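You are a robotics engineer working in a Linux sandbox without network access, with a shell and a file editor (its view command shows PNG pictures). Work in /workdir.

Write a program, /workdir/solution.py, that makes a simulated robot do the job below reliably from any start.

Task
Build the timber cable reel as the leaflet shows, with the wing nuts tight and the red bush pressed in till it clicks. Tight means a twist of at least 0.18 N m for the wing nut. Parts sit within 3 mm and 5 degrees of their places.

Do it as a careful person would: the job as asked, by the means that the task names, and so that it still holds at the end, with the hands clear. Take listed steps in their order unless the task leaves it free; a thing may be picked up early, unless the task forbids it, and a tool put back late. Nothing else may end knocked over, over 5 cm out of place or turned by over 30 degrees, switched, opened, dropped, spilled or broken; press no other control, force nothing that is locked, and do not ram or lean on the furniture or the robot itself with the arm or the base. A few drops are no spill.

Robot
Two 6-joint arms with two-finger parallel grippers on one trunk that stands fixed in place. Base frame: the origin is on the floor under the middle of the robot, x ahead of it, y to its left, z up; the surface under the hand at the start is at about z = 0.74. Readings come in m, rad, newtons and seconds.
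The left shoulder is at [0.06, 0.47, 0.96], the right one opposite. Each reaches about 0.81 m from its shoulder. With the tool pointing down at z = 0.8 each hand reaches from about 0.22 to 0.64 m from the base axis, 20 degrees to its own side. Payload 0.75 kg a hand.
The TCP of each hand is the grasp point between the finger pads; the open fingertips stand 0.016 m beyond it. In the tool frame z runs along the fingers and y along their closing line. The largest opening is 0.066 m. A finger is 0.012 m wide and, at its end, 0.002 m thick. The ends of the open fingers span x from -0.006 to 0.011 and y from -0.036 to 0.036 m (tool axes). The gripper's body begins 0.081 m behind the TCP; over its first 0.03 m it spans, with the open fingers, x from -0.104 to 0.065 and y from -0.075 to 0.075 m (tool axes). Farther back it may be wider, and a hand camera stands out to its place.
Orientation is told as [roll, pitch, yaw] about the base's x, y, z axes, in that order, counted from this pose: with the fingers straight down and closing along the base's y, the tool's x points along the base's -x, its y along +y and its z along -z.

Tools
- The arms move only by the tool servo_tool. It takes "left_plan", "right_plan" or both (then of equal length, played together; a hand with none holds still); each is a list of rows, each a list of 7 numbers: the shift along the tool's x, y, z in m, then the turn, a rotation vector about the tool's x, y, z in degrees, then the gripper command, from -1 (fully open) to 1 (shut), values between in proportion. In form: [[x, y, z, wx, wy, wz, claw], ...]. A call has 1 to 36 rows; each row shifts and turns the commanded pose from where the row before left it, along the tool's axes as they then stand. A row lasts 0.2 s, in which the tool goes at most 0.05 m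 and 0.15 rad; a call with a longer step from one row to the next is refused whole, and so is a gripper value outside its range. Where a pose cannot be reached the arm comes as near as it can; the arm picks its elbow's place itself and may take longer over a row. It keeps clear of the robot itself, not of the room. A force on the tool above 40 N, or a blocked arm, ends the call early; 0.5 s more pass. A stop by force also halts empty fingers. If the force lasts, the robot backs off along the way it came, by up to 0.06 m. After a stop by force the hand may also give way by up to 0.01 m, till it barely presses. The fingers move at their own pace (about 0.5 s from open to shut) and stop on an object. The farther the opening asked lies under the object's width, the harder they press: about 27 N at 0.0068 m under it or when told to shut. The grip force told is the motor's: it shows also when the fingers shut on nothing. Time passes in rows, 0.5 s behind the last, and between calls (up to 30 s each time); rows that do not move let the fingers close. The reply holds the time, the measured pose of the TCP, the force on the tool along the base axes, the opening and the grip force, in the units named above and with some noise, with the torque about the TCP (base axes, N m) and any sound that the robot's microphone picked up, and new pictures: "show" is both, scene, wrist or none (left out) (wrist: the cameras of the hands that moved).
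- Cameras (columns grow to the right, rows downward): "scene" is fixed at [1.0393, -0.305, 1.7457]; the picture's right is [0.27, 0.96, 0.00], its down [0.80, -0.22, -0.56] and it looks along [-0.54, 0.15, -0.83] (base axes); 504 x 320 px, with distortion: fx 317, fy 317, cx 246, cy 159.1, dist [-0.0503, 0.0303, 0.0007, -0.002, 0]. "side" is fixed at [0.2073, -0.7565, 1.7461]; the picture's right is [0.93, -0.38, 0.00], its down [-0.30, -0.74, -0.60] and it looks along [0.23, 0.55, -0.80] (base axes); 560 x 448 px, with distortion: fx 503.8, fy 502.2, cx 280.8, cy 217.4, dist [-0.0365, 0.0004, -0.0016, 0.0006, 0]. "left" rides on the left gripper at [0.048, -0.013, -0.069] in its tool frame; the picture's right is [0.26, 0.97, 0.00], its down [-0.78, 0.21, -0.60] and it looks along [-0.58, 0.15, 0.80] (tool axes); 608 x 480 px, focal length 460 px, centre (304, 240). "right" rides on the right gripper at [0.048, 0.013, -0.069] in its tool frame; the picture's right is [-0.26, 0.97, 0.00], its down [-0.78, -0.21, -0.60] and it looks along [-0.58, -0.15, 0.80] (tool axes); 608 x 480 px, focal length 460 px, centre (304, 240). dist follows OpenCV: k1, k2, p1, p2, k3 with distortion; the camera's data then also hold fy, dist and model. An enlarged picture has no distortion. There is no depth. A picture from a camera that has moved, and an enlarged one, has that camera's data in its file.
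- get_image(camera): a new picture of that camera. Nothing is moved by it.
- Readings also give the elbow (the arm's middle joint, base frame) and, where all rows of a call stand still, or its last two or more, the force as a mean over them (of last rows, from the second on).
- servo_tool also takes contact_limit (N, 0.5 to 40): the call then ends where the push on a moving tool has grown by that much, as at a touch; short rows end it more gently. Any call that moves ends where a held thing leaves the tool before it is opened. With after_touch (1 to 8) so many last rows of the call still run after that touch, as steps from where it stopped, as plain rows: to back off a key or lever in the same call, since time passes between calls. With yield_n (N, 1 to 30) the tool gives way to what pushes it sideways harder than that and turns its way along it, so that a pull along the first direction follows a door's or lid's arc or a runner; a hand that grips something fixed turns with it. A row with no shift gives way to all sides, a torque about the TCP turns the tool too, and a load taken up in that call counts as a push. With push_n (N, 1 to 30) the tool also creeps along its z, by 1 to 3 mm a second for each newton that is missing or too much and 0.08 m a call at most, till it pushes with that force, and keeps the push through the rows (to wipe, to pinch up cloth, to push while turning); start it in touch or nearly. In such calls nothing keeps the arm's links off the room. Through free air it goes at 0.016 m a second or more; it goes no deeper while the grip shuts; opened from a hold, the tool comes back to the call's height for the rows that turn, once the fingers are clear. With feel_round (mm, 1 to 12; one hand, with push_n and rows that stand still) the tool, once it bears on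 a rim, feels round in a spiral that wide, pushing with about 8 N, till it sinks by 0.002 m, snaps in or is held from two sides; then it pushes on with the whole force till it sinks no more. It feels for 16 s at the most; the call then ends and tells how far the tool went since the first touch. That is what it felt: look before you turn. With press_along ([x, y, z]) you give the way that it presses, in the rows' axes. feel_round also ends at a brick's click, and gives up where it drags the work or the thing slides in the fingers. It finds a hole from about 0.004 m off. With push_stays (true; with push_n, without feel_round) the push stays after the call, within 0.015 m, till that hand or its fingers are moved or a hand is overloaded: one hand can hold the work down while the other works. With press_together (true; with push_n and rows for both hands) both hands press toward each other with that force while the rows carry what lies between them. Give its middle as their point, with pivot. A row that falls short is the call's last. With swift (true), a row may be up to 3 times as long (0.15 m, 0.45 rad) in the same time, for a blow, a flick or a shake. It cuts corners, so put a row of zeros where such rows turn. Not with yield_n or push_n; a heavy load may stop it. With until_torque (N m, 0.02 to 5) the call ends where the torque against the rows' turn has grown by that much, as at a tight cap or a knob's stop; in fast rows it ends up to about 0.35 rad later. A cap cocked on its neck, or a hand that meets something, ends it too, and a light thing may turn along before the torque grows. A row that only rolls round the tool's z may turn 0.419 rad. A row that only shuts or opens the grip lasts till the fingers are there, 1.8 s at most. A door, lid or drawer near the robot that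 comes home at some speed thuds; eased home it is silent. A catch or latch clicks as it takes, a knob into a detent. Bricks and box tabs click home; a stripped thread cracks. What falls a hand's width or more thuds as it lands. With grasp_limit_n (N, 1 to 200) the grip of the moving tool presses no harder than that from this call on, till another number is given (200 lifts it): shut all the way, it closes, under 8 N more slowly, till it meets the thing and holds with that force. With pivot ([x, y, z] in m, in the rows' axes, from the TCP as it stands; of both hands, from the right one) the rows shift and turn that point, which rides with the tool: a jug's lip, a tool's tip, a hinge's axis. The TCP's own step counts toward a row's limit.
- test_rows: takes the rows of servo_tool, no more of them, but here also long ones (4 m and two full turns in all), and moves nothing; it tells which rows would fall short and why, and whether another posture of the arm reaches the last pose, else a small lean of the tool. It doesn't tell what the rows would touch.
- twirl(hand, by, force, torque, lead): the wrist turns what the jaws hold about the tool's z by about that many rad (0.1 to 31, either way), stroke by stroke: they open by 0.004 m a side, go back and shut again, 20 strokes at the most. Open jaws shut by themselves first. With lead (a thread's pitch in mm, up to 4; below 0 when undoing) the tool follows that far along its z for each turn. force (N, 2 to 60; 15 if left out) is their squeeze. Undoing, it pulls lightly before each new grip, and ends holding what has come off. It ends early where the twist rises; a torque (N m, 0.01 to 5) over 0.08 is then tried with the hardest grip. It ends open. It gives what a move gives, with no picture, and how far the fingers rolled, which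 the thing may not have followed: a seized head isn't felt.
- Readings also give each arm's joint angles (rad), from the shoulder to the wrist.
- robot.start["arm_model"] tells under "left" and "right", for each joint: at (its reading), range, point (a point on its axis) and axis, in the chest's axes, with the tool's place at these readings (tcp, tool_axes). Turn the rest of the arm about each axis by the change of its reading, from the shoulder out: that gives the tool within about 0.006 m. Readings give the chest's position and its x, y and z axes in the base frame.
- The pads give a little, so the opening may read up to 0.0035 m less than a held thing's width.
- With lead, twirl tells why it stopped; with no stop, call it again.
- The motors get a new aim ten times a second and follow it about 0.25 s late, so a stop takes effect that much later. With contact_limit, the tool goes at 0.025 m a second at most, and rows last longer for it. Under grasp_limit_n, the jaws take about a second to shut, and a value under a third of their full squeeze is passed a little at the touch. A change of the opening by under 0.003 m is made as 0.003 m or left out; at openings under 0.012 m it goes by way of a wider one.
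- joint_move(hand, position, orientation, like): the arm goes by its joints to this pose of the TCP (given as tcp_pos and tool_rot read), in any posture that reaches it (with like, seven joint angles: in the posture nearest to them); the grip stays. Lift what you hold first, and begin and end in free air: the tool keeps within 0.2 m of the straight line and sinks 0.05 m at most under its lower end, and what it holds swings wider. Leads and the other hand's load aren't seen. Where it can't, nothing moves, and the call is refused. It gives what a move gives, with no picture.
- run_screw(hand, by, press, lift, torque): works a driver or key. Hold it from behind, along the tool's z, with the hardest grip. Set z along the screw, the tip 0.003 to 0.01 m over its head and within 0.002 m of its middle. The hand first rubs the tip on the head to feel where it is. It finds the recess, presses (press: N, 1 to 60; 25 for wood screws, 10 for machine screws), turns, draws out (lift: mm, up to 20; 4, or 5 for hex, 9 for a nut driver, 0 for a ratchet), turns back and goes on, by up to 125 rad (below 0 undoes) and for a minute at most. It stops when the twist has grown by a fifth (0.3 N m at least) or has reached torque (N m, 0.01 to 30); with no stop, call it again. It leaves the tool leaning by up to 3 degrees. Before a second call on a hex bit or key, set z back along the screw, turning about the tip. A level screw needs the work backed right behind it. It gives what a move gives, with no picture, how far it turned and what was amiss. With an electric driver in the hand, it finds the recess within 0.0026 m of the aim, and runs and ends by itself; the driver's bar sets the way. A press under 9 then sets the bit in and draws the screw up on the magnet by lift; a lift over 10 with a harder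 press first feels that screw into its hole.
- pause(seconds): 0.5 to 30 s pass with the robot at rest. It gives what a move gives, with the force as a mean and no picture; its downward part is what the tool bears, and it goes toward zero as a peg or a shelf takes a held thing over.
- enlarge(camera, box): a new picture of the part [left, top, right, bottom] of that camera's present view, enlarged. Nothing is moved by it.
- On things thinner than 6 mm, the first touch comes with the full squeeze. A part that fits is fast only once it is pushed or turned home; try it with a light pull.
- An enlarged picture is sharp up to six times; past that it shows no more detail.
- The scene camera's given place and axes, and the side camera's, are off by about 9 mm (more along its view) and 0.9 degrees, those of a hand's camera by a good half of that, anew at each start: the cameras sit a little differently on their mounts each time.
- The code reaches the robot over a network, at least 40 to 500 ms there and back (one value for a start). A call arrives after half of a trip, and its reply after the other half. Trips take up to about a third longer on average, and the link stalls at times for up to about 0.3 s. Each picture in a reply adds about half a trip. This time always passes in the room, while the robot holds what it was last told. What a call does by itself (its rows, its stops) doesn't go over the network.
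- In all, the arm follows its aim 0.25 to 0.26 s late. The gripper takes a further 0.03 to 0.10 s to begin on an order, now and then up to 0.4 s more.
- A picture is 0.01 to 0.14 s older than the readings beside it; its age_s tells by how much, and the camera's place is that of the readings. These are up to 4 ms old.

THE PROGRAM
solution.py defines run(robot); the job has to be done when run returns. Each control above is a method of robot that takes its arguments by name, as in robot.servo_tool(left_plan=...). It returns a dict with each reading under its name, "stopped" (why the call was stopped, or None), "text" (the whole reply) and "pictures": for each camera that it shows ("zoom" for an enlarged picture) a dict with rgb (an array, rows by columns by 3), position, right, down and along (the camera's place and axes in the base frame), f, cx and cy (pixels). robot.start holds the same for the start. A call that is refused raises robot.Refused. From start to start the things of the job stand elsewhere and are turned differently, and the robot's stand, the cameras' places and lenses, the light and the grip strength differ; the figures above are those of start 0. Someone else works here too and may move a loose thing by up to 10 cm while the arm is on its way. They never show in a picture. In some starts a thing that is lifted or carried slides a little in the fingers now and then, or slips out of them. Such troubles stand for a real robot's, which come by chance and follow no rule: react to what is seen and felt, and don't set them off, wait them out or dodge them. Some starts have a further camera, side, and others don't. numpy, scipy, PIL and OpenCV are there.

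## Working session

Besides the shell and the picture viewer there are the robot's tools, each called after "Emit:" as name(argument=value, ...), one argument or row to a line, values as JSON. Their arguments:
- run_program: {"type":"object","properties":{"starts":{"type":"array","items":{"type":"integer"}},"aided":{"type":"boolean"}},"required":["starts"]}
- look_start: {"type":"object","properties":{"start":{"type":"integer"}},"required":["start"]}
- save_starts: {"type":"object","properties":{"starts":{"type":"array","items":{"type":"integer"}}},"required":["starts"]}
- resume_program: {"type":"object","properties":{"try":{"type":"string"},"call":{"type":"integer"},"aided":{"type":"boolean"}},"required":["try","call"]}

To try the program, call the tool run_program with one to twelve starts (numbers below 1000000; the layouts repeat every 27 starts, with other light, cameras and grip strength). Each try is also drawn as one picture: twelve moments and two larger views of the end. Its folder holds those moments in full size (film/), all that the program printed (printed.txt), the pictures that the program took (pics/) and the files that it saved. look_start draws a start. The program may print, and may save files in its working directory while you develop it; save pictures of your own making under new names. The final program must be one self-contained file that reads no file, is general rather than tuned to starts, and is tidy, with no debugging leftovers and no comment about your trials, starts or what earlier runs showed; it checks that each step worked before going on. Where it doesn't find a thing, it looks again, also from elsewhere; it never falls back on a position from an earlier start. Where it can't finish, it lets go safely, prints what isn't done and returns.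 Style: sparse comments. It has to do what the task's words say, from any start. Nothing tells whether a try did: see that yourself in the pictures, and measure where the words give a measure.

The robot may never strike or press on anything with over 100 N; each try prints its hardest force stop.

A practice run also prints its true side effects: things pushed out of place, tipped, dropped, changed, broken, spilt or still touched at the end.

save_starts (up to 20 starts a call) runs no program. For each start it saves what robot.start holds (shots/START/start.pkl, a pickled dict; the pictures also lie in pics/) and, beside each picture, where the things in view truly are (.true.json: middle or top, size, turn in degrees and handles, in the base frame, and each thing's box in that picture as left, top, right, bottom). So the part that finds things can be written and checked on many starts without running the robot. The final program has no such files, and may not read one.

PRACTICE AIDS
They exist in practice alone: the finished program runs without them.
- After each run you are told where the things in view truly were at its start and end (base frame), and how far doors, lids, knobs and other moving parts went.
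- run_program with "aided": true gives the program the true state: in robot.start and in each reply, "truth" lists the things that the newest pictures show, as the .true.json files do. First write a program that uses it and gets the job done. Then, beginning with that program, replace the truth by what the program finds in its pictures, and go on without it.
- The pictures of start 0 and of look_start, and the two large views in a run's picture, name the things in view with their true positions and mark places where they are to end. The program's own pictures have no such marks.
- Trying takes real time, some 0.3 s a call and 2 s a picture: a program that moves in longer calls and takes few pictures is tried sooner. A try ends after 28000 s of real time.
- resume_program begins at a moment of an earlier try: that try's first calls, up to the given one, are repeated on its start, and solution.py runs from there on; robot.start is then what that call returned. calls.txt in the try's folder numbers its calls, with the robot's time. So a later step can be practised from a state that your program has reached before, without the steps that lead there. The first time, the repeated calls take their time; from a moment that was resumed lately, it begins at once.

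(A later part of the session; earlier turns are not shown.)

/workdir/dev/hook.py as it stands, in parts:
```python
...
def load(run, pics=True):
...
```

```bash
cd /workdir; cat src/h_survey.py; cat src/x_dev.py
```

```text
# ---------------------------------------------------------------- getting ready

LOOKOUTS = [(0.36, 0.08), (0.56, 0.08), (0.56, 0.33), (0.36, 0.33), (0.36, 0.58), (0.54, 0.58)]
AS_LAID_OUT = {TUBE: (0, 0), STAVE: (0, 6), UPPER: (0, 0), WASHER: (0, 16), NUT: (1, 3), BUSH: (0, 0)}
WITHIN_REACH = 0.478


class Site(Workplace):
    """Finds the parts and brings the lower flange within the right arm's reach."""

    def lookouts(self, arm):
        return [np.array([x, -y * arm.mirror, BENCH]) for x, y in LOOKOUTS]

    def reel_guesses(self):
        for arm in self.arms:
            self.park(arm)
        cameras = [name for name in ('scene', 'side') if name in self.robot.start['pictures']]
        views = [View(self.robot.get_image(camera=name)['pictures'][name]) for name in cameras]
        yield from sorted((disc for view in views for disc in wooden_discs(view)), key=lambda disc: -disc[0])
        for arm in self.arms:
            for target in self.lookouts(arm):
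                view = self.view_of(arm, target, 0.45)
                yield from wooden_discs(view) if view else []

    def first_sight(self):
        for _, guess in self.reel_guesses():
            view = self.view_of(self.right, at(guess), 0.38)
            fit = view and rough_lower(view, guess, 0.08)
            log('first sight', at(guess), fit and fit.share)
            if fit and fit.share > 0.62 and fit.seen > 150:
                return view, fit.T
        raise Trouble('the lower flange was not found')

    def calibrate(self, attempt):
        calibration = Calibration(self.arms, None)
        calibration.add(*self.first_sight())
        for arm in self.arms:
            views = [view for view in calibration.sightings if view.arm is arm]
            for seed, count in enumerate((8, 4, 0)):
                if not count:
                    raise Trouble('the sightings of the lower flange do not agree')
                for q in calibration.stations(arm, Room(self.ground), count, seed + 3 * attempt):
                    self.go(arm, arm.true(q), rest=1, show='wrist')
                    views.append(arm.look())
                    fit = rough_lower(views[-1], calibration.flange, 0.06)
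                    log('  station', round(fit.share, 2), fit.seen, gap(fit.T, calibration.flange) * 1e3)
                    views[-1].shed()
                    if fit.share > 0.65 and fit.seen > 150:
                        calibration.add(views[-1], fit.T)
                        calibration.solve()
                calibration.add_fingers(views)
                calibration.solve()
                arm.doubt = 13
                calibration.revise(views)
                calibration.solve()
                misses = calibration.misses([arm])
                log('calibrated', arm.side, len(misses), np.linalg.norm(misses, axis=-1), arm.error * 1e3, at(calibration.flange) * 1e3)
                if sum(norm(miss) < 6 for miss in misses) >= max(7, 0.75 * len(misses)):
                    break
            self.views += views + self.overview(arm)
        self.reel = calibration.flange

    def overview(self, arm, turn=0.0, distance=0.42):
        views = [view for view in (self.view_of(arm, target, distance, turn) for target in self.lookouts(arm)) if view]
        for view in views:
            view.wide = True
        return views

    def placed(self, kind):
        return [part for part in self.loose if part.kind is kind]

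    def missing(self, kind):
        return kind.count - len(self.placed(kind)) - sum(other is kind for other, _ in self.built)

    def enter(self, parts):
        """Takes up those of the found parts that are not yet known."""
        for part in parts:
            known = [other.middle for other in self.placed(part.kind)]
            known += [put(self.reel @ seat, kind.middle) for kind, seat in self.built if kind is part.kind]
            new = all(norm((part.middle - middle)[:2]) > min(part.kind.radius, 0.02) for middle in known)
            log('  found', part.kind.name, round(part.score, 2), part.middle * 1e3, part.kind.rests.index(part.rest), new)
            if new and part.score > 0.36 and self.missing(part.kind) > 0:
                self.loose.append(part)

    def survey(self):
        for attempt in range(3):
            try:
                self.views = []
                self.calibrate(attempt)
                break
            except Trouble:
                if attempt == 2:
                    raise
        for view in self.views:
            view.refresh()
        for arm in self.arms:
            self.bench.learn_tint([view for view in self.views if view.arm is arm and not view.wide], self.reel)
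        views = [view for view in self.views if view.wide]
        for attempt in range(3):
            for kind, (rest, support) in AS_LAID_OUT.items():
                if self.missing(kind):
                    self.enter(find_parts(views, kind, [kind.rests[rest]], [BENCH + support * MM]))
            if attempt == 2 or not any(self.missing(kind) for kind in KINDS):
                break
            views = [view for view in self.views if not view.wide]
            if attempt:
                views = self.overview(self.left, 0.9, 0.36) + self.overview(self.right, -0.9, 0.36)
                self.views += views
        while self.views:
            self.bench.add(self.views.pop())
        self.map_ground()

    def map_ground(self):
        """Places the stave rack and the washer board by what stands on them, and the leaflet."""
        staves, washers = (np.array([part.middle for part in self.placed(kind)]) for kind in (STAVE, WASHER))
        if len(staves) < 5 or len(washers) < 2:
            raise Trouble('the staves and washers were not found')
        yaw = np.angle(np.sum([np.exp(2j * yaw_of(part.T)) for part in self.placed(STAVE)]) * -1) / 2
        spread = staves @ rot(Z * yaw)
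        rack = flat(*(rot(Z * yaw) @ (spread.min(0) + spread.max(0)) / 2)[:2], BENCH, yaw)
        offset = np.median(put(inv(rack), washers)[:, 0])
        holders = paint([(RACK, rack), (BOARD, rack @ flat(offset, 0, 0, np.pi * (offset > 0)))])
        self.top = self.bench.top(np.maximum(holders, paint([(LOWER, self.reel)] + self.things())) > 0)
        self.ground = np.maximum(holders, self.bench.leaflet(self.top))
        for part in self.placed(NUT):
            under = np.median(holders[cell_of(put(part.T, NUT.skin))])
            part.T = part.seated(part.T, BENCH + min(under, 8 * MM))
        log('rack', at(rack) * 1e3, yaw / DEG, offset)

    def sweep(self, target):
        """The cells that the lower flange passes on its way to the target."""
        start, way = at(self.reel)[:2], (target - at(self.reel))[:2]
        share = np.clip((CELLS - start) @ way / (way @ way + 1e-9), 0, 1)
        return np.linalg.norm(CELLS - start - share[..., None] * way, axis=2) < RIM_RADIUS + 0.02

    def building_site(self):
        """The best place for the lower flange: near the right arm, with room left to hand parts over."""
        here, small = at(self.reel), [part for part in self.loose if part.kind is not UPPER]
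        fixed = np.maximum(self.ground, paint([(UPPER.shape, part.T) for part in self.placed(UPPER)])) > 0
        clear, inside = depth_in(~fixed), depth_in(self.top)
        free = depth_in(self.top & ~fixed & (paint(self.things()) == 0))
        handover = (12 * np.maximum(distance_to(self.right.base) - 0.5, 0) + 25 * np.maximum(0.06 - free, 0)
                    + 5 * np.maximum(distance_to(self.left.base) - 0.5, 0) + 9 * (free < 0.04))
        places, handover = CELLS[::3, ::3][handover[::3, ::3] < 4], handover[::3, ::3][handover[::3, ::3] < 4]
        choices = []
        for span, turn in itertools.product(np.arange(0.42, 0.475, 0.01), np.arange(-0.5, 0.5, 0.015)):
            target = self.right.base * (1, 1, 0) + span * heading(bearing(here - self.right.base) + turn) + Z * BENCH
            path = here + np.linspace(0, 1, 30)[:, None] * (target - here)
            room = clear[cell_of(path)]
            if inside[cell_of(target)] > 0.1 and room.min() > min(room[0] - 3 * MM, 0.128):
                blockers = sum(np.linalg.norm(path - part.middle, axis=1).min() < 0.165 for part in small if part.kind is not STAVE)
                passing = np.min(handover[np.linalg.norm(places - target[:2], axis=1) > 0.175], initial=4)
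                cost = (3 * norm(target - here) + 0.3 * blockers + passing + 15 * max(span - 0.455, 0)
                        + 30 * max(0.145 - room[-1], 0) + 30 * max(0.125 - inside[cell_of(target)], 0))
                choices.append((cost, target))
        if not choices:
            raise Trouble('there is no room for the reel within reach')
        log('site', *min(choices, key=lambda choice: choice[0]))
        return min(choices, key=lambda choice: choice[0])[1]

    def bring_near(self):
        """One step toward the building site: a part out of the way, or a pull on the flange."""
        target = self.building_site()
        swept = self.sweep(target)
        for part in self.loose:
            if part.kind not in (UPPER, STAVE) and swept[cell_of(put(part.T, part.kind.skin))].any():
                if self.ground[cell_of(part.middle)] == 0 and self.shift(part, taken=grown(swept.astype(np.uint8), 0.02) > 0):
                    return
        self.drag(target)

    def drag(self, target):
        arm, room, way = self.right, Room(self.heights()), target - at(self.reel)
        choices = []
        for rod, turn, pitch in itertools.product(RODS, (0, 0.8, -0.8), (0, 0.25, 0.5, 0.75)):
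            R = downward(bearing(at(self.reel) - arm.base) + turn, pitch)
            T = pose(put(self.reel, rod + Z * (ROD_TOP - 0.022)) - R @ (PAD, 0, TIP - 6 * MM), R)
            cost = self.access(arm, room, T, 0.034) + self.access(arm, Room(self.ground), moved(T, way), 0.034)
            choices.append((cost - 2 * unit(self.reel[:3, :3] @ rod) @ unit(way), inv(self.reel) @ T))
        cost, hold = min(choices, key=lambda choice: choice[0])
        if cost == np.inf:
            raise Trouble('no rod of the lower flange is within reach')
        arm.opening = 0.034
        self.go(arm, self.reel @ hold @ BACK, rest=1, show='wrist')
        goal = self.sight_reel(arm.look()) @ hold
        if norm(target - at(self.reel) - way) < 0.01:
            arm.glide(goal, 0.015)
            arm.settle(goal, within=1.5 * MM, upright=4 * MM, tries=3)
            arm.opening = 0
            arm.send([np.zeros(6)] * 2)
            log('drag', way * 1e3, arm.width)
            if 3 * MM < arm.width < 11 * MM:
                start = arm.tool
                arm.glide(moved(start, way), 0.008)
                self.reel = moved(self.reel, (at(arm.tool) - at(start)) * (1, 1, 0))
            arm.grip(0.034)
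            arm.glide(arm.raised(arm.tool @ BACK, 0), 0.015)
            self.find_reel()

    def find_reel(self):
        """Looks for the reel near its last place, and takes it to have turned by the least that fits."""
        shape, seat = (DECK_SHAPE, UPPER_SEAT) if self.decked else (LOWER, np.eye(4))
        for arm, turn in itertools.product([arm for arm in self.arms if arm.part is None], (0, 0.9, -0.9)):
            view = self.view_of(arm, at(self.reel @ seat), 0.36, turn)
            if view:
                T = best_pose([in_wood(view)], OUTLINE, [self.reel @ seat], square(0.13, 5 * MM), 5)[1]
                T = Fit([view], RIM, T, [0.02, 0.02, 2 * MM, 0.01, 0.01, 0.001], (14, 8, 4, 2)).T
                turns = [flat(T[0, 3], T[1, 3], BENCH, yaw_of(self.reel) + a) for a in np.arange(-44, 45, 2) * DEG]
                scores = [best_pose([view], shape, [U @ seat], square(2 * MM, 2 * MM), 2.5, self.on_reel(U))[0] for U in turns]
                last, self.reel = self.reel, turns[int(np.argmax(scores))]
                try:
                    return self.sight_reel(view)
                except Moved:
                    self.reel = last
        raise Moved()

    def on_reel(self, reel):
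        return [(kind.shape, reel @ seat) for kind, seat in self.built if kind is not UPPER]

    def sight_reel(self, view, held=(), reach=6 * MM):
        """The reel's pose as this picture has it; it is also kept for later."""
        seen = self.see_reel(view, held, reach)
        if seen is None:
            raise Moved()
        self.reel = flat(seen[0, 3], seen[1, 3], BENCH, yaw_of(seen))
        return seen

import sys, os, pickle, gzip, time, traceback
sys.path.insert(0, '/workdir/dev')
from hook import Logged
DEV = {}
def log(*a):
    r = DEV['robot']
    print('%d %.0f' % (r.n, r.clock), *a, file=DEV['f'], flush=True)
def snap(tag, view, items, others=(), arm=None):
    if arm is not None:
        pickle.dump(dict(n=DEV['robot'].n, jpg=cv2.imencode('.jpg', view.rgb, [1, 97])[1], f=view.f, side=arm.side, q=view.q, error=arm.error, load=view.load, width=view.width, lens=arm.lens,
            kind=KINDS.index(arm.part.kind), grasp=arm.part.kind.grasps.index(arm.grasp), held=arm.held, truth=arm.reply.get('truth')), DEV['hf']); DEV['hf'].flush()
    img = np.ascontiguousarray(view.rgb[..., ::-1]).copy()
    img = cv2.resize(img, None, fx=1.5, fy=1.5, interpolation=cv2.INTER_CUBIC)
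    for k, (s, T) in enumerate(items):
        for u in view.project(put(T, view.edges(s, T, others if k == 0 else ())[0])):
            cv2.circle(img, tuple(int(x) for x in np.round(((u + .5) * 1.5 - .5) * 16)), 16, [(0, 0, 255), (0, 255, 0)][k % 2], -1, cv2.LINE_AA, 4)
    cv2.putText(img, '%d %s' % (DEV['robot'].n, tag), (5, 22), 0, .8, (0, 255, 255), 2)
    os.makedirs('snaps', exist_ok=True)
    cv2.imwrite('snaps/%04d_%s.jpg' % (DEV['robot'].n, tag), img, [1, 85])
    DEV.setdefault('views', {})[DEV['robot'].n] = 1
    pickle.dump((DEV['robot'].n, tag, view.arm and (view.arm.side, view.arm.error, view.load), [T for _, T in items]), DEV['sf']); DEV['sf'].flush()
def rep(tag, arm):
    if tag in ('shut',): return
    r = arm.reply
    log('   ', tag, 'p', at(arm.tool) * 1e3, 'q6 %.3f' % r['right_joint angles'][6], 'w %.1f' % (r['right_width'] * 1e3), 'F', r['right_contact_force'], 'Tz', r['right_wrist_torque'][2], r['stopped'], r.get('sound', ''), 'sl', arm.slack * 1e3,
          [(t['centre'], t['tilt'], t['yaw']) for t in r.get('truth', []) if ('nut' in t['name'] or 'bush' in t['name']) and t['centre'][2] > .85] if r['pictures'] else '')
def _ids():
    d = {}
    for i, k in enumerate(KINDS):
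        d['k%d' % i] = k; d['s%d' % i] = k.shape
        for j, r in enumerate(k.rests): d['r%d_%d' % (i, j)] = r
        for j, g in enumerate(k.grasps): d['g%d_%d' % (i, j)] = g
    for c in (Job, Arm, Part, Bench, View): d['c' + c.__name__] = c
    return d
def save(job, name):
    ids = {id(v): k for k, v in _ids().items()}; ids[id(job.robot)] = 'robot'
    class P(pickle.Pickler):
        def persistent_id(s, o): return ids.get(id(o))
    keep = [(a, a.reply, a.looked) for a in job.arms]
    for a in job.arms: a.reply = {k: ({} if k == 'pictures' else v) for k, v in a.reply.items()}; a.looked = None
    b = job.bench; job.bench = copy.copy(b)
    job.bench.plain, job.bench.white, job.bench.shown = (x.astype(np.float16) for x in (b.plain, b.white, b.shown))
    os.makedirs('ck', exist_ok=True)
    with gzip.open(name, 'wb', 1) as f: P(f, 2).dump(job)
    job.bench = b
    for a, r, l in keep: a.reply, a.looked = r, l
def restore(name, robot):
    ids = _ids(); ids['robot'] = robot
    class U(pickle.Unpickler):
        def persistent_load(s, k): return ids[k]
    job = U(gzip.open(name)).load()
    b = job.bench; b.plain, b.white, b.shown = (x.astype(float) for x in (b.plain, b.white, b.shown))
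    return job
class Fake:
    def __init__(s, robot):
        s.start = pickle.load(open('/workdir/shots/0/start.pkl', 'rb'))
def run(robot):
    np.set_printoptions(precision=1, suppress=True, linewidth=190)
    resumed = robot.start['clock'] > 0
    n0 = 0
    if resumed:
        import glob
        key = np.array([robot.start['right_tcp_pos'][i] + robot.start['left_tcp_pos'][i] for i in (0, 1)])
        print('key', key * 1e3, robot.start['clock'])
        want = open('/workdir/dev/resume.txt').read().split()
        name = glob.glob('/workdir/runs/%s/ck/%04d_*.pkl' % (want[0], int(want[1])))[0]
        print(name)
        n0 = int(os.path.basename(name).split('_')[0])
    robot = Logged(robot, n0)
    DEV.update(robot=robot, f=open('dbg.txt', 'w'), sf=open('snaps.pkl', 'wb'), hf=open('held.pkl', 'wb'))
    if resumed:
        job = restore(name, robot); log('resumed', name)
        for a in job.arms: a.read(robot.start)
        for p in job.loose:
            for k, v in Part(p.kind, p.T, p.rest).__dict__.items(): p.__dict__.setdefault(k, v)
        for k, v in Job(Fake(robot)).__dict__.items(): job.__dict__.setdefault(k, v)
    else:
        job = Job(robot)
    step = job.step
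    def stepped():
        r = robot.last
        if job.top is not None and 'right_tcp_pos' in r and 'left_tcp_pos' in r:
            del job.step
            save(job, 'ck/%04d_%.4f_%.4f.pkl' % (robot.n, r['right_tcp_pos'][0] + r['left_tcp_pos'][0], r['right_tcp_pos'][1] + r['left_tcp_pos'][1]))
            job.step = stepped
        log('=== step', len(job.built), 'cpu', round(time.process_time()), 'pics', robot.npic)
        return step()
    job.step = stepped
    try:
        if 'experiment' in globals(): experiment(job)
        else:
            trouble = job.work()
            job.finish()
            print('Not done: %s (%s).' % (job.undone(), trouble) if trouble else 'The reel is built.')
    except BaseException:
        log(traceback.format_exc()); print(traceback.format_exc()[-300:])
    print('built', len(job.built), 'calls', robot.n, 'pics', robot.npic, 'cpu', round(time.process_time()), 'clock', robot.clock)
```

```bash
cd /workdir; cat src/i_job.py
```

```text
# ---------------------------------------------------------------- building

SEATS = {TUBE: [flat(0, 0, FLOOR)],
         STAVE: [flat(0, 0, FLOOR, a) @ pose(X * 72.5 * MM) for a in np.arange(22.5, 360, 45) * DEG],
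         UPPER: [UPPER_SEAT],
         WASHER: [pose(rod + Z * DECK) for rod in RODS],
         NUT: [pose(rod + Z * (DECK + 4 * MM)) for rod in RODS],
         BUSH: [flat(0, 0, DECK + 8.5 * MM)]}

PATIENCE = 24
FIRST_TURN, WRIST_END, LEAD = 5.0, 2.7, PITCH / (2 * np.pi)


class Job(Site):
    def empty_seats(self, kind):
        return [seat for seat in SEATS[kind]
                if not any(other is kind and norm(at(taken) - at(seat)) < 0.01 for other, taken in self.built)]

    def next_seat(self, kind):
        """The far seats first, so that the last and tightest one is nearest to the arm."""
        def way_round(seat):
            return (bearing(at(self.reel @ seat) - at(self.reel)) - bearing(self.right.base - at(self.reel)) - 0.4) % (2 * np.pi)
        return min(self.empty_seats(kind), key=way_round)

    def fetch(self, kind, seat, turns, leaning, opening=None, grasps=None):
        """Takes such a part in the right hand, for the seat under one of those turns; None if it is only brought nearer."""
        parts = sorted(self.placed(kind), key=lambda part: norm(part.middle - self.right.base) + 0.1 * len(part.failed))
        if not parts:
            return self.search(kind)
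        goals = [(0, self.reel @ seat @ flat(0, 0, 0, turn)) for turn in turns]
        grasps = [grasp for grasp in grasps or kind.grasps if grasp.tilt < leaning]
        use = functools.partial(self.best_move, self.right, grasps=grasps, goals=goals, leaning=leaning, opening=opening)
        for part in parts:
            cost, grasp, goal = use(Room(self.heights(part)), part)
            log('fetch', kind.name, round(cost, 2))
            if cost > 3 + 1.5 * part.hops and self.shift(part, use):
                return None
            if cost < np.inf:
                seat = inv(self.reel) @ goal
                self.pick(self.right, part, grasp)
                return seat
        raise Trouble('no hand can move the %s' % kind.name)

    def aim(self, seat):
        """The tool's pose that seats the held part, by a look at both the part and the reel."""
        arm = self.right
        view = arm.look()
        held = self.see_held(arm, view)
        return self.sight_reel(view, [held]) @ seat @ inv(arm.held)

    def insert(self, goal, depth, beyond=5 * MM, least=None):
        """Lines the part up over an opening that deep and lowers it in. True if it went home."""
        arm, foot = self.right, at(self.right.held)
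        entry = moved(goal, Z * (depth - 1 * MM))
        arm.line_up(entry, foot)
        level = put(entry, foot)[2]
        entered = arm.dip(foot, level - 5 * MM, 8 * MM) < level - 2.5 * MM
        left = arm.press(goal, beyond, 0.005) if entered else depth
        log('  insert', entered, gap(arm.tool @ arm.held, goal @ arm.held) * 1e3)
        self.check_hold(arm)
        if left > (least or 3.5 * MM):
            arm.glide(moved(arm.tool, Z * (depth + 6 * MM - arm.tool[2, 3] + goal[2, 3])), 0.01)
        return left <= (least or 3.5 * MM)

    def approach(self, seat, offset, aim=None):
        """Takes the held part near its seat and aims from there."""
        arm = self.right
        for last in (False, True):
            self.go(arm, moved(self.reel @ seat @ inv(arm.held), offset), rest=1, show='wrist')
            try:
                return (aim or self.aim)(seat)
            except Moved:
                if last:
                    raise
                self.find_reel()

    def lower_in(self, seat, offset, depth, aim=None, **options):
        arm = self.right
        goal = self.approach(seat, offset, aim)
        for along, across in ((0, 0), (0, 0), (2, 0), (-2, 0), (0, 1.5), (0, -1.5)):
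            if self.insert(moved(goal, goal[:3, :3] @ (along, across, 0) * (MM, MM, 0)), depth, **options):
                return
            arm.glide(moved(goal, offset), 0.015, rest=1, show='wrist')
            goal = (aim or self.aim)(seat)
        raise Trouble('the %s does not go in' % arm.part.kind.name)

    def leave(self, seat, room=6 * MM):
        arm, part = self.right, self.right.part
        self.check_hold(arm)
        self.let_go(arm, room)
        self.record(part, seat)

    def record(self, part, seat):
        """Counts the part as built, and checks that it sits in its seat."""
        arm = self.right
        self.loose.remove(part)
        self.built.append((part.kind, seat))
        arm.opening = OPENING
        arm.follow([arm.q], rest=2, show='wrist')
        self.confirm(self.built[-1], arm.look())

    def sits(self, view, entry):
        """Whether this picture shows the built part in its seat."""
        kind, seat = entry
        reel = self.see_reel(view)
        if reel is None or kind is UPPER:
            return reel is not None and lean_of(reel) < 0.03 and abs(reel[2, 3] - BENCH) < 3.5 * MM
        built, self.built = self.built, [other for other in self.built if other is not entry]
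        seen = self.see(view, Part(kind, reel @ seat, kind.rests[0]), 2 * MM)
        self.built = built
        if seen is None:
            return False
        miss = gap(seen @ pose(kind.middle), reel @ seat @ pose(kind.middle))
        log('  sits', kind.name, miss * 1e3)
        return norm(miss[:2]) < 3 * MM and abs(miss[2]) < 3.5 * MM

    def confirm(self, entry, view):
        """Checks a built part in that picture, and if need be from other sides."""
        kind, seat = entry
        if self.sits(view, entry):
            return
        for turn in (0, 1.2, -1.2):
            view = self.view_of(self.right, put(self.reel @ seat, kind.middle), 0.22, turn)
            if view and self.sits(view, entry):
                return
        self.find_reel()
        self.built = [other for other in self.built if other is not entry]
        raise Lost(Part(kind, self.reel @ seat, kind.rests[0]), at(self.reel @ seat))

    def inspect(self, kinds):
        """Checks that the built parts of those kinds are all still in their seats."""
        self.find_reel()
        view = self.view_of(self.right, at(self.reel) + Z * DECK, 0.26) or self.right.look()
        for entry in list(self.built):
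            if entry[0] in kinds:
                self.confirm(entry, view)

    def fit_tube(self, seat):
        seat = self.fetch(TUBE, seat, TURNS, 0.6)
        if seat is not None:
            self.lower_in(seat, Z * 0.03, PLY - FLOOR)
            self.leave(seat)

    def fit_stave(self, seat):
        seat = self.fetch(STAVE, seat, [0], 0.55, 0.025)
        if seat is not None:
            self.lower_in(seat, Z * 0.022 + (self.reel @ seat)[:3, 0] * 0.014, PLY - FLOOR)
            self.leave(seat, 4 * MM)

    def aim_from_aside(self, seat):
        """Like aim, but the flange hides the reel from its own hand's camera, so the left one looks."""
        arm = self.right
        self.see_held(arm, arm.look())
        view = self.view_of(self.left, at(self.reel) + Z * 0.07, 0.36, lean=0.6, beside=True)
        if view is None:
            return self.reel @ seat @ inv(arm.held)
        held = arm.tool @ arm.held
        fit = Fit([view], UPPER.shape, held, [4 * MM, 4 * MM, 3 * MM, 0.02, 0.02, 0.02], (10, 6, 3, 2))
        reel = self.see_reel(view, [(UPPER.shape, fit.T)])
        log('  aside', round(fit.share, 2), fit.seen, gap(fit.T, held) * 1e3)
        snap('aside', view, [(UPPER.shape, fit.T)])
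        if reel is None:
            raise Moved()
        if fit.share > 0.6:
            self.reel = moved(self.reel, (at(reel @ seat) - at(fit.T) - at(self.reel) + at(held)) * (1, 1, 0))
        return self.reel @ seat @ inv(arm.held)

    def fit_upper(self, seat):
        self.inspect([TUBE, STAVE])
        seat = self.fetch(UPPER, seat, np.arange(4) * np.pi / 2, 0.6)
        if seat is not None:
            depth = ROD_TOP - seat[2, 3]
            self.lower_in(seat, Z * (depth + 0.014), depth, self.aim_from_aside, beyond=10 * MM)
            self.leave(seat)

    def fit_washer(self, seat):
        seat = self.fetch(WASHER, seat, TURNS, 0.2)
        if seat is not None:
            self.lower_in(seat, Z * 0.04, ROD_TOP - DECK, beyond=3 * MM)
            self.leave(seat)

    def start_nut(self, seat):
        """Sets the held nut on its rod and turns it till a light pull no longer lifts it."""
        arm = self.right
        seats = [moved(seat, Z * THREAD) @ flat(0, 0, 0, turn) for turn in TURNS]
        seat = min(seats, key=lambda seat: abs(arm.unchain(self.reel @ seat @ inv(arm.held))[5] + FIRST_TURN / 2))
        for _ in range(4):
            goal, foot = self.approach(seat, Z * 0.025), at(arm.held)
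            arm.line_up(goal, foot)
            height = arm.dip(foot, put(goal, foot)[2] - 2.5 * MM, 0)
            log('  on rod', (height - put(goal, foot)[2]) * 1e3, foot * 1e3)
            arm.roll(FIRST_TURN, 0.3, until_torque=0.2)
            rep('started', arm)
            self.check_hold(arm)
            start, height = arm.q, put(arm.tool, foot)[2]
            arm.follow([arm.dipped(foot, height + 8 * MM)], bearing_on=True)
            rep('pulled', arm)
            if put(arm.tool, foot)[2] < height + 3 * MM:
                arm.follow([start], lead=0)
                return flat(*at(seat)[:2], seat[2, 3] - FIRST_TURN * LEAD, yaw_of(inv(self.reel) @ arm.tool @ arm.held))
            arm.glide(moved(arm.tool, Z * 0.015), 0.01)
        raise Trouble('the wing nut does not take the thread')

    def fit_nut(self, seat):
        if self.fetch(NUT, seat, TURNS, 0.1, grasps=BY_BARREL) is not None:
            nut = self.right.part
            nut.begun, nut.failed = self.start_nut(seat), []
            nut.T = self.let_go(self.right)

    def by_wings(self, nut):
        """The tool's pose on the nut's wing tips that leaves the wrist the longest stroke."""
        poses = [nut.T @ flat(0, 0, 0, turn) @ BY_WINGS.T for turn in (0, np.pi)]
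        return min(poses, key=lambda T: (self.right.unchain(T)[5] + WRIST_END) % (2 * np.pi))

    def wind(self, nut):
        """Runs a started nut down by its wing tips, stroke by stroke, till it is tight."""
        arm, drags = self.right, [0.06]
        seat = min(SEATS[NUT], key=lambda seat: norm(at(seat) - at(nut.begun)))
        nut.T, arm.opening = self.reel @ nut.begun, BY_WINGS.opening
        self.go(arm, self.by_wings(nut) @ BACK, rest=1, show='wrist')
        view = arm.look()
        nut.T = self.sight_reel(view) @ nut.begun
        for stroke in range(24):
            seen = self.see(view, nut, 4 * MM)
            if seen is None:
                self.doubt(nut, 'the wing nut is not seen on its rod')
            nut.T = nut.seated(seen, BENCH + max(nut.begun[2, 3], seat[2, 3]))
            goal = min((nut.T @ flat(0, 0, 0, turn) @ BY_WINGS.T for turn in (0, np.pi)), key=lambda T: norm(gap(T, arm.tool)))
            if not stroke:
                arm.glide(goal, 0.015)
            arm.settle(goal, within=1.3 * MM, upright=1.8 * MM, tries=4)
            arm.grip(0)
            rep('shut', arm)
            start, tight = arm.q[5], False
            if abs(arm.width - BY_WINGS.width + 1.5 * MM) < 2 * MM:
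                if arm.roll(WRIST_END - start, 0.2, until_torque=0.15):
                    drags.append(arm.twist)
                else:
                    tight = self.tighten() - np.median(drags) > 0.21
                rep('turned %.1f' % ((nut.begun[2, 3] - seat[2, 3]) * 1e3), arm)
            nut.T = nut.T @ flat(0, 0, (start - arm.q[5]) * LEAD, start - arm.q[5])
            nut.begun = flat(*at(seat)[:2], nut.T[2, 3] - BENCH, yaw_of(inv(self.reel) @ nut.T))
            arm.grip(BY_WINGS.opening)
            if tight:
                arm.glide(arm.raised(arm.tool @ BACK, 0), 0.015)
                return self.record(nut, flat(*at(seat), yaw_of(nut.begun)))
            arm.roll(arm.unchain(self.by_wings(nut))[5] - arm.bend(arm.q)[5] - arm.q[5], show='wrist')
            view = arm.look()
        raise Trouble('the wing nut does not come tight')

    def tighten(self):
        """Turns on in small steps, till finger-tight or the fingers slip; gives the twist that was reached."""
        arm, twists = self.right, [0.0] * 3
        width, best = arm.width, 0.0
        while len(twists) < 16 and arm.q[5] < WRIST_END + 0.1 and arm.width > width - 0.5 * MM and best < 0.36:
            arm.roll(0.04)
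            twists.append(arm.twist)
            best = max(best, np.mean(twists[-3:]))
        log('  tighten', twists, best)
        return best

    def fit_bush(self, seat):
        seat = self.fetch(BUSH, seat, TURNS, 0.3)
        if seat is not None:
            bush, self.right.clicked = self.right.part, False
            self.lower_in(seat, Z * 0.035, SPIGOT, beyond=2 * MM, least=4.5 * MM)
            self.check_hold(self.right)
            bush.begun, bush.failed = seat, []
            bush.T = self.let_go(self.right)

    def press_home(self, bush):
        """Presses on the bush's collar with the fingertips, harder and harder till it clicks."""
        arm, room = self.right, Room(self.heights(bush))
        if not arm.clicked:
            bush.T, arm.opening = self.reel @ bush.begun, ON_COLLAR[0].opening
            grasp = min(ON_COLLAR, key=lambda grasp: self.access(arm, room, bush.T @ grasp.T, grasp.opening))
            self.go(arm, bush.T @ grasp.T @ BACK, rest=1, show='wrist')
            view = arm.look()
            bush.T = self.sight_reel(view) @ bush.begun
            seen = self.see(view, bush, 4 * MM)
            if seen is None or norm((at(seen) - at(bush.T))[:2]) > 4 * MM:
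                self.doubt(bush, 'the bush is not seen in the hub')
            goal = bush.T @ grasp.T
            arm.line_up(moved(goal, Z * 4 * MM), np.array([PAD, 0, TIP]))
            q = arm.solve(goal, -0.06)
            for beyond in np.arange(0, 39, 6) * MM:
                going = arm.follow([arm.borne_down(q, beyond)], rest=2, bearing_on=True)
                rep('press %d' % (beyond * 1e3), arm)
                if arm.clicked or not going or arm.tool[2, 3] < goal[2, 3] - 5 * MM:
                    break
            arm.follow([arm.q], lead=0)
            arm.glide(goal @ BACK, 0.015)
            if not arm.clicked:
                raise Trouble('the bush does not click')
        self.record(bush, bush.begun)

    def doubt(self, part, why):
        """Gives a half-fitted part up for lost once it has been missed a few times."""
        part.failed.append(why)
        raise Lost(part, part.middle) if len(part.failed) > 2 else Trouble(why)

    def search(self, kind, place=None):
        """Looks for missing parts of that kind, lying in any way: first near that place, then all over."""
        levels = [0, 7 * MM, PLY] + [DECK] * self.decked
        rounds = [(arm, target, turn) for turn in (0, 0.9, -0.9) for arm in self.arms for target in self.lookouts(arm)]
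        if place is not None:
            arm = min(self.arms, key=lambda arm: norm(place - arm.base))
            rounds = [(arm, np.r_[place[:2], BENCH], turn) for turn in (0, 0.9)] + sorted(
                rounds, key=lambda look: norm(look[1] - place) + abs(look[2]))
        for arm, target, turn in rounds:
            view = self.view_of(arm, target, 0.38, turn)
            if view:
                found = find_parts([view], kind, kind.rests, BENCH + np.array(levels), None, self.on_reel(self.reel))
                self.enter(self.supported(part) for part in found)
                if not self.missing(kind):
                    return
        if not self.placed(kind):
            raise Trouble('a %s cannot be found' % kind.name)

    def supported(self, part):
        """The part, put on the level of what lies under it."""
        flanges = [(Shape(1).bulk(cylinder(RIM_RADIUS, 0, DECK if self.decked else PLY)), self.reel)]
        flanges += [(Shape(1).bulk(cylinder(RIM_RADIUS, 0, PLY)), other.T) for other in self.placed(UPPER)]
        level = np.maximum(np.minimum(self.ground, 8 * MM), paint(flanges))[cell_of(part.middle)]
        log('  supported', part.T[2, 3] - part.rest.T[2, 3] - BENCH, level)
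        part.T = part.seated(part.T, BENCH + level)
        return part

    def step(self):
        """Does the next piece of the job. False once nothing is left."""
        if self.top is None:
            self.survey()
            return True
        if not self.built and norm((at(self.reel) - self.right.base)[:2]) > WITHIN_REACH:
            self.bring_near()
            return True
        for part in self.loose:
            if part.begun is not None:
                (self.wind if part.kind is NUT else self.press_home)(part)
                return True
        steps = self.fit_tube, self.fit_stave, self.fit_upper, self.fit_washer, self.fit_nut, self.fit_bush
        for kind, fit in zip(KINDS, steps):
            if self.empty_seats(kind):
                if kind not in (TUBE, UPPER) or not self.free_hemmed_in():
                    fit(self.next_seat(kind))
                return True
        self.inspect([UPPER, NUT, BUSH])
        return False

    def put_away(self, arm):
        """Sets down what the hand holds, at a free place."""
        part, room = arm.part, Room(self.heights(arm.part))
        goals = [(cost + (rest is not part.kind.rests[0]), flat(*spot, yaw) @ rest.T, rest)
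                 for cost, spot in self.spots(part, {arm}) for yaw in TURNS for rest in {part.kind.rests[0], part.rest}]
        goals = [(cost + self.access(arm, room, goal @ inv(arm.held), arm.grasp.opening), goal, rest) for cost, goal, rest in goals]
        cost, goal, rest = min(goals, key=lambda goal: goal[0], default=[np.inf] * 3)
        if cost == np.inf:
            raise Trouble('there is no room to set the %s down' % part.kind.name)
        self.set_down(arm, goal, rest)

    def withdraw(self, arm):
        """Opens an empty hand and draws it back, if it is among things."""
        if arm.part is None and Room(self.heights()).over(np.vstack(hand_at(arm.tool, arm.width)), 10) < 0.02:
            arm.grip(min(max(arm.width + 0.012, arm.opening), OPENING))
            with contextlib.suppress(Trouble):
                arm.glide(arm.raised(arm.tool @ BACK, 0), 0.015)

    def recover(self, trouble):
        """Gets the hands clear and finds out how things stand."""
        for arm in self.arms:
            self.withdraw(arm)
        if isinstance(trouble, Lost) and trouble.part in self.loose:
            self.loose.remove(trouble.part)
        if isinstance(trouble, Moved):
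            self.find_reel()
        for arm in self.arms:
            if arm.part is not None:
                self.put_away(arm)
        if isinstance(trouble, Lost):
            self.search(trouble.part.kind, trouble.place)

    def work(self):
        """Goes on till the reel is built, or till many steps in a row have brought it no further."""
        trouble, most, idle = None, 0, 0
        while idle < PATIENCE:
            try:
                if trouble:
                    self.recover(trouble)
                    trouble = None
                if not self.step():
                    return None
            except (Trouble, self.robot.Refused) as error:
                log('TROUBLE', repr(error))
                trouble = error
            most, idle = max(most, len(self.built)), (idle + 1) * (len(self.built) <= most)
        return trouble or Trouble('no step brings the job any further')

    def finish(self):
        """Lets go of anything held and takes the hands clear."""
        for action in (self.lay_down, self.withdraw, self.park):
            for arm in self.arms:
                with contextlib.suppress(Trouble, self.robot.Refused):
                    action(arm)

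    def lay_down(self, arm):
        if arm.part is not None:
            try:
                self.put_away(arm)
            finally:
                if arm.part is not None:
                    cargo = put(arm.tool @ arm.held, arm.part.kind.skin)
                    arm.touch_down(moved(arm.tool, -Z * Room(self.heights(arm.part)).over(cargo, 2)))
                    self.let_go(arm)

    def undone(self):
        left = [(len(self.empty_seats(kind)), kind.name) for kind in KINDS]
        return ', '.join('%d x %s' % pair for pair in left if pair[0]) or 'the last check'
```

```bash
cd /workdir/dev; cat hlib.py; echo ------; cat hset.py; echo -----; cat off.py; echo ----; cat sm.py; echo; echo ----; cat ins.py; echo ---; cat hook.py; ls ../keep ../runs; df -h /workdir | tail -1
```

```text
from off import *
np.set_printoptions(precision=1,suppress=True,linewidth=200,floatmode='fixed',sign=' ')
def setup(h):
    job=Job(Rob()); arm=job.right if h['side']=='right' else job.left
    arm.error,arm.load,arm.lens,arm.q,arm.doubt=h['error'],h['load'],h['lens'],h['q'],13
    arm.reply=dict(arm.reply); arm.reply[h['side']+'_width']=h['width']
    kind=KINDS[h['kind']]; arm.part=Part(kind,np.eye(4),kind.rests[0]); arm.grasp=kind.grasps[min(h['grasp'],len(kind.grasps)-1)]; arm.held=h['held']
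    job.built=[(KINDS[k],s) for k,s in h['built']]
    R=h['reel']; job.reel=h['ckreel'] if R is None else flat(R[0,3],R[1,3],BENCH,yaw_of(R))
    if R is not None and job.decked: job.reel=flat(R[0,3],R[1,3],BENCH,yaw_of(R))
    return job,arm,View(pic(h['pic']),arm)
------
# builds a test set of held pictures with the job's state
import sys
from off import *
def pk(f):
    o=[]
    with open(f,'rb') as h:
        while True:
            try:o.append(pickle.load(h))
            except EOFError: return o
out=[]
for d in sorted(glob.glob('/workdir/keep/%s*'%sys.argv[1])):
    run=os.path.basename(d); L={n:r for n,_,k,r in load(d)}
    S={s[0]:s[3] for s in pk(d+'/snaps.pkl') if s[1]=='reel' and len(s[3])==2}
    ins=[(int(l.split()[0]),l) for l in open(d+'/dbg.txt') if ' insert ' in l or ' on rod' in l]
    picks=[int(l.split()[0]) for l in open(d+'/dbg.txt') if ' pick ' in l]
    last=0
    for h in pk(d+'/held.pkl'):
        n=h['n']; first=any(last<p<n for p in picks); last=n
        job=ck(run,n-1)
        nxt=[l for m,l in ins if n<m<n+18][:1]
        p=L[n]['pictures'].get(h['side'])
        if not p or 'file' not in p: continue
        h=dict(h); del h['jpg']
        h.update(run=run,first=first,pic=p,reel=S[n][0] if n in S else None,result=nxt[0] if nxt and n in S else None,
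                 built=[(KINDS.index(k),s) for k,s in job.built],ckreel=job.reel)
        out.append(h)
pickle.dump(out,open('/workdir/keep/hset_%s.pkl'%sys.argv[1],'wb')); print(len(out))
-----
from lib import *
import gzip,os,time
_x=open('/workdir/src/x_dev.py').read()
exec(_x[_x.index('def _ids'):_x.index('class Fake')])
class Rob:
    class Refused(Exception): pass
    def __init__(s): s.start=pickle.load(open('/workdir/shots/0/start.pkl','rb'))
def ck(run,call):
    fs=sorted(glob.glob('/workdir/runs/%s/ck/*.pkl'%run))
    f=[f for f in fs if int(os.path.basename(f)[:4])<=call][-1]
    r=Rob(); job=restore(f,r)
    for k,v in Job(r).__dict__.items(): job.__dict__.setdefault(k,v)
    for p in job.loose:
        for k,v in Part(p.kind,p.T,p.rest).__dict__.items(): p.__dict__.setdefault(k,v)
    return job
def draw(job,marks=(),scale=1.4):
    h=job.heights()
    im=np.zeros(tuple(GRID)+(3,),np.uint8); im[job.top]=(70,110,70)
    im[h>0]=cv2.applyColorMap(np.clip(np.sqrt(h/0.34)*255,0,255).astype(np.uint8),cv2.COLORMAP_JET)[h>0]
    def px(p): c=cell_of(p); return int(c[1]),int(c[0])
    for a in job.arms:
        for r in (.4,.5,.58): cv2.circle(im,(int((a.base[1]-WORK_LOW[1])/CELL),int((a.base[0]-WORK_LOW[0])/CELL)),int(r/CELL),(200,200,200),1)
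    for m in marks: cv2.circle(im,px(m),3,(255,0,255),-1)
    for p in job.loose:
        if p.kind is NUT: cv2.line(im,px(p.middle),px(p.middle+p.T[:3,2]*.03),(255,255,255),1)
    return cv2.resize(im[::-1,::-1],None,fx=scale,fy=scale,interpolation=cv2.INTER_NEAREST)
----
import sys,glob,cv2,numpy as np
ims=[]
for a in sys.argv[2:]:
    s,n=a.split(':')
    for f in sorted(glob.glob(f'/workdir/keep/{sys.argv[1]}_start{s}/snaps/{int(n.split("_")[0]):04d}_{n.split("_")[1] if "_" in n else "*"}.jpg')):
        i=cv2.imread(f); cv2.putText(i,s,(5,50),0,.8,(0,255,255),2); ims.append(i)
n=len(ims); c=1 if n==1 else 2 if n<=4 else 3
if n>1: ims=[cv2.resize(i,None,fx=.8 if n<=4 else .6,fy=.8 if n<=4 else .6,interpolation=cv2.INTER_AREA) for i in ims]
while len(ims)%c: ims.append(ims[0]*0)
cv2.imwrite('/workdir/v/a.png',np.vstack([np.hstack(ims[i:i+c]) for i in range(0,len(ims),c)]))

----
import sys,re,glob
pat=sys.argv[1]; kind=sys.argv[2]
for d in sorted(glob.glob(pat)):
    cur=None; out=[]; 
    for l in open(d+'/dbg.txt'):
        w=l.split()
        if len(w)<3: continue
        if w[2]=='pick':
            cur=None
            if kind in l and 'right' in l: cur=[w[0]+'t'+re.search(r'tilt (\d+)',l).group(1)]; out.append(cur)
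        elif cur is not None:
            if w[2]=='settle': st=w[3]
            if w[2]=='dip': dp=w[3][:-2]
            if w[2]=='insert': cur.append('%s/s%s/d%s/z%s'%(w[3][0],st,dp,re.findall(r'-?\d+\.\d*',l.split('[')[1])[2]))
            if w[2]=='TROUBLE': cur.append('!')
    print(d[-8:],' | '.join(' '.join(c) for c in out if len(c)>1))
---
import pickle, time
class Logged:
    """Wraps the robot and logs every call."""
    def __init__(s, robot, n0=0):
        s._r=robot; s.start=robot.start; s.Refused=robot.Refused; s.n=n0; s._f=open('log.pkl','wb'); s.t0=time.time(); s.npic=0
        s._dump('start',{},robot.start)
    def _dump(s,name,k,r):
        s.last=r; s.clock=r.get('clock',getattr(s,'clock',0))
        q={a:b for a,b in r.items() if a!='pictures'}
        q['pictures']={c:{a:b for a,b in p.items() if a!='rgb'} for c,p in r.get('pictures',{}).items()}
        for c in q['pictures']: q['pictures'][c]['sum']=int(r['pictures'][c]['rgb'][::7,::7].sum()); s.npic+=1
        pickle.dump((s.n,name,k,q),s._f); s._f.flush()
    def __getattr__(s,name):
        f=getattr(s._r,name)
        def g(**k):
            r=f(**k); s.n+=1; s._dump(name,k,r); return r
        return g
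def load(run, pics=True):
    import glob, cv2, os, json, numpy as np
    d=run if '/' in run else '/workdir/runs/'+run
    L=[]
    with open(d+'/log.pkl','rb') as f:
        while True:
            try: L.append(pickle.load(f))
            except EOFError: break
    files={}
    for j in sorted(glob.glob(d+'/pics/*.json'),key=lambda x:int(os.path.basename(x).split('_')[0])):
        if j.endswith('true.json'): continue
        files.setdefault(os.path.basename(j).split('_')[1][:-5],[]).append((j[:-5]+'.png',json.load(open(j))))
    for n,name,k,r in L:
        for c,p in r['pictures'].items():
            fl=files.get(c,[])
            for i,(fn,js) in enumerate(fl):
                if np.allclose(js['position'],p['position'],atol=1e-6) and abs(js['cx']-p['cx'])<.06 and abs(js.get('age_s',0)-p.get('age_s',0))<1e-6:
                    p['file']=fn; del fl[:i+1]; break
    return L
def pic(p):
    import cv2
    q=dict(p); q['rgb']=cv2.imread(p['file'])[...,::-1].copy(); return q
../keep:
027_start57
027_start58
027_start60
027_start61
027_start65
027_start67
027_start69
027_start70
027_start72
027_start74
hset_027.pkl

../runs:
003_start0
004_start0
005_start0
005_start20
006_start11
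006_start20
006_start3
006_start7
007_start13
007_start15
007_start4
007_start6
008_start0
008_start15
008_start22
008_start4
009_start22
009_start4
010_start22
011_start22
012_start0
012_start20
012_start22
012_start25
013_start0
013_start20
013_start22
013_start25
014_start0
014_start22
014_start25
015_start0
016_start0
017_start0
018_start0
019_start0
020_start0
021_start0
022_start0
023_start1
023_start10
023_start12
023_start14
023_start2
023_start5
023_start8
023_start9
024_start27
024_start28
024_start29
024_start30
024_start31
024_start32
024_start33
024_start34
024_start35
024_start36
024_start37
024_start38
025_start0
025_start1
025_start29
025_start32
025_start39
025_start40
025_start41
025_start42
025_start43
025_start44
026_start45
026_start46
026_start47
026_start48
026_start49
026_start50
026_start51
026_start52
026_start53
027_start57
027_start58
027_start60
027_start61
027_start65
027_start67
027_start69
027_start70
027_start72
027_start74
/dev/vda        252G  4.6G   77G   6% /
```

```bash
cd /workdir/dev; cat st2.py; echo ----; cat lib.py; python3 - <<'E'
import pickle,collections
H=pickle.load(open('/workdir/keep/hset_027.pkl','rb'))
print(collections.Counter((h['kind'],h['first'],h['reel'] is not None) for h in H))
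h=[h for h in H if h['kind']==1][5]
print(h.keys()); print(h['truth'][:6])
E
```

```text
import sys,re,glob,pickle
from off import *
np.set_printoptions(precision=1,suppress=True,linewidth=200,floatmode='fixed',sign=' ')
def pk(f):
    o=[]
    with open(f,'rb') as h:
        while True:
            try:o.append(pickle.load(h))
            except EOFError: return o
st0=pickle.load(open('/workdir/shots/0/start.pkl','rb')); arm=Arm(Fake(st0),'right'); A=[]
for d in sorted(glob.glob(sys.argv[1])):
    H={h['n']:h for h in pk(d+'/held.pkl') if h['kind']==1 and h['side']=='right'}
    S={s[0]:s[3] for s in pk(d+'/snaps.pkl') if s[1]=='reel' and len(s[3])==2}
    ins=[(int(l.split()[0]),l) for l in open(d+'/dbg.txt') if ' insert ' in l]
    picks=[int(l.split()[0]) for l in open(d+'/dbg.txt') if ' pick ' in l]
    last=0; out=[]
    for n,h in H.items():
        if n not in S: continue
        first=any(last<p<n for p in picks); last=n
        if not first: continue
        reel,held=S[n]
        arm.error=h['error']; tool=arm.true(h['q'],h['load']); prior=tool@h['held']
        nxt=[l for m,l in ins if n<m<n+18][:1]
        if not nxt: continue
        g=np.array([float(x) for x in re.findall(r'-?\d+\.\d*',nxt[0].split('[')[1])])
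        tr=h['truth']; fl=[t for t in tr if 'lower' in t['name']]
        st=max((t for t in tr if t['name']=='stave'),key=lambda t:t['centre'][2])
        R=flat(0,0,0,yaw_of(held))[:3,:3]; sg=np.sign(R[:,1]@tool[:3,0])
        E=[((np.array(st['centre'])-fl[0]['centre']+(0,0,.063))-(put(T,(0,0,.05))-at(reel)))*1e3@R*(1,sg,1) for T in (prior,held)]
        out.append('%d%s p %4.1f %4.1f f %4.1f %4.1f'%(n,' ' if g[2]<3.5 else '*',E[0][1],E[0][2],E[1][1],E[1][2])); A.append(np.r_[E[0],E[1]])
    print(d[-2:],' | '.join(out))
A=np.array(A); print(np.median(A,0),1.48*np.median(abs(A-np.median(A,0)),0),A.std(0))
----
import glob
_src=''.join(open(f).read()+'\n' for f in sorted(glob.glob('/workdir/src/[a-w]_*.py')))
open('/tmp/_lib_src.py','w').write(_src)
exec(compile(_src,'/tmp/_lib_src.py','exec'))
from hook import load,pic
import pickle,sys
np.set_printoptions(precision=2,suppress=True,linewidth=170)
class Fake:
    def __init__(s,start): s.start=start
def log(*a): pass
def snap(*a,**k): pass
Counter({(1, True, True): 86, (1, True, False): 82, (1, False, True): 63, (4, True, False): 44, (3, True, True): 39, (3, True, False): 36, (4, True, True): 30, (2, True, False): 11, (0, True, True): 10, (5, True, True): 6, (1, False, False): 5, (5, True, False): 4, (4, False, True): 3, (2, False, False): 2, (5, False, True): 1, (0, False, True): 1})
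dict_keys(['n', 'f', 'side', 'q', 'error', 'load', 'width', 'lens', 'kind', 'grasp', 'held', 'truth', 'run', 'first', 'pic', 'reel', 'result', 'built', 'ckreel'])
[{'name': 'lower flange', 'centre': [0.436, -0.224, 0.803], 'size': [0.24, 0.24, 0.126], 'yaw': -91.0, 'tilt': 0, 'foot_top_z': [0.74, 0.866]}, {'name': 'spindle tube', 'centre': [0.437, -0.224, 0.804], 'size': [0.026, 0.026, 0.114], 'yaw': -103.0, 'tilt': 0, 'foot_top_z': [0.747, 0.861]}, {'name': 'upper flange', 'centre': [0.524, -0.478, 0.756], 'size': [0.24, 0.24, 0.032], 'yaw': -81.0, 'tilt': 0, 'foot_top_z': [0.74, 0.772]}, {'name': 'stave', 'centre': [0.535, 0.057, 0.796], 'size': [0.016, 0.06, 0.1], 'yaw': -90.0, 'tilt': 0, 'foot_top_z': [0.746, 0.846]}, {'name': 'stave', 'centre': [0.406, -0.289, 0.797], 'size': [0.016, 0.06, 0.1], 'yaw': -114.0, 'tilt': 0, 'foot_top_z': [0.747, 0.847]}, {'name': 'stave', 'centre': [0.516, -0.258, 0.817], 'size': [0.016, 0.06, 0.1], 'yaw': -24.0, 'tilt': 1, 'foot_top_z': [0.767, 0.868]}]
```

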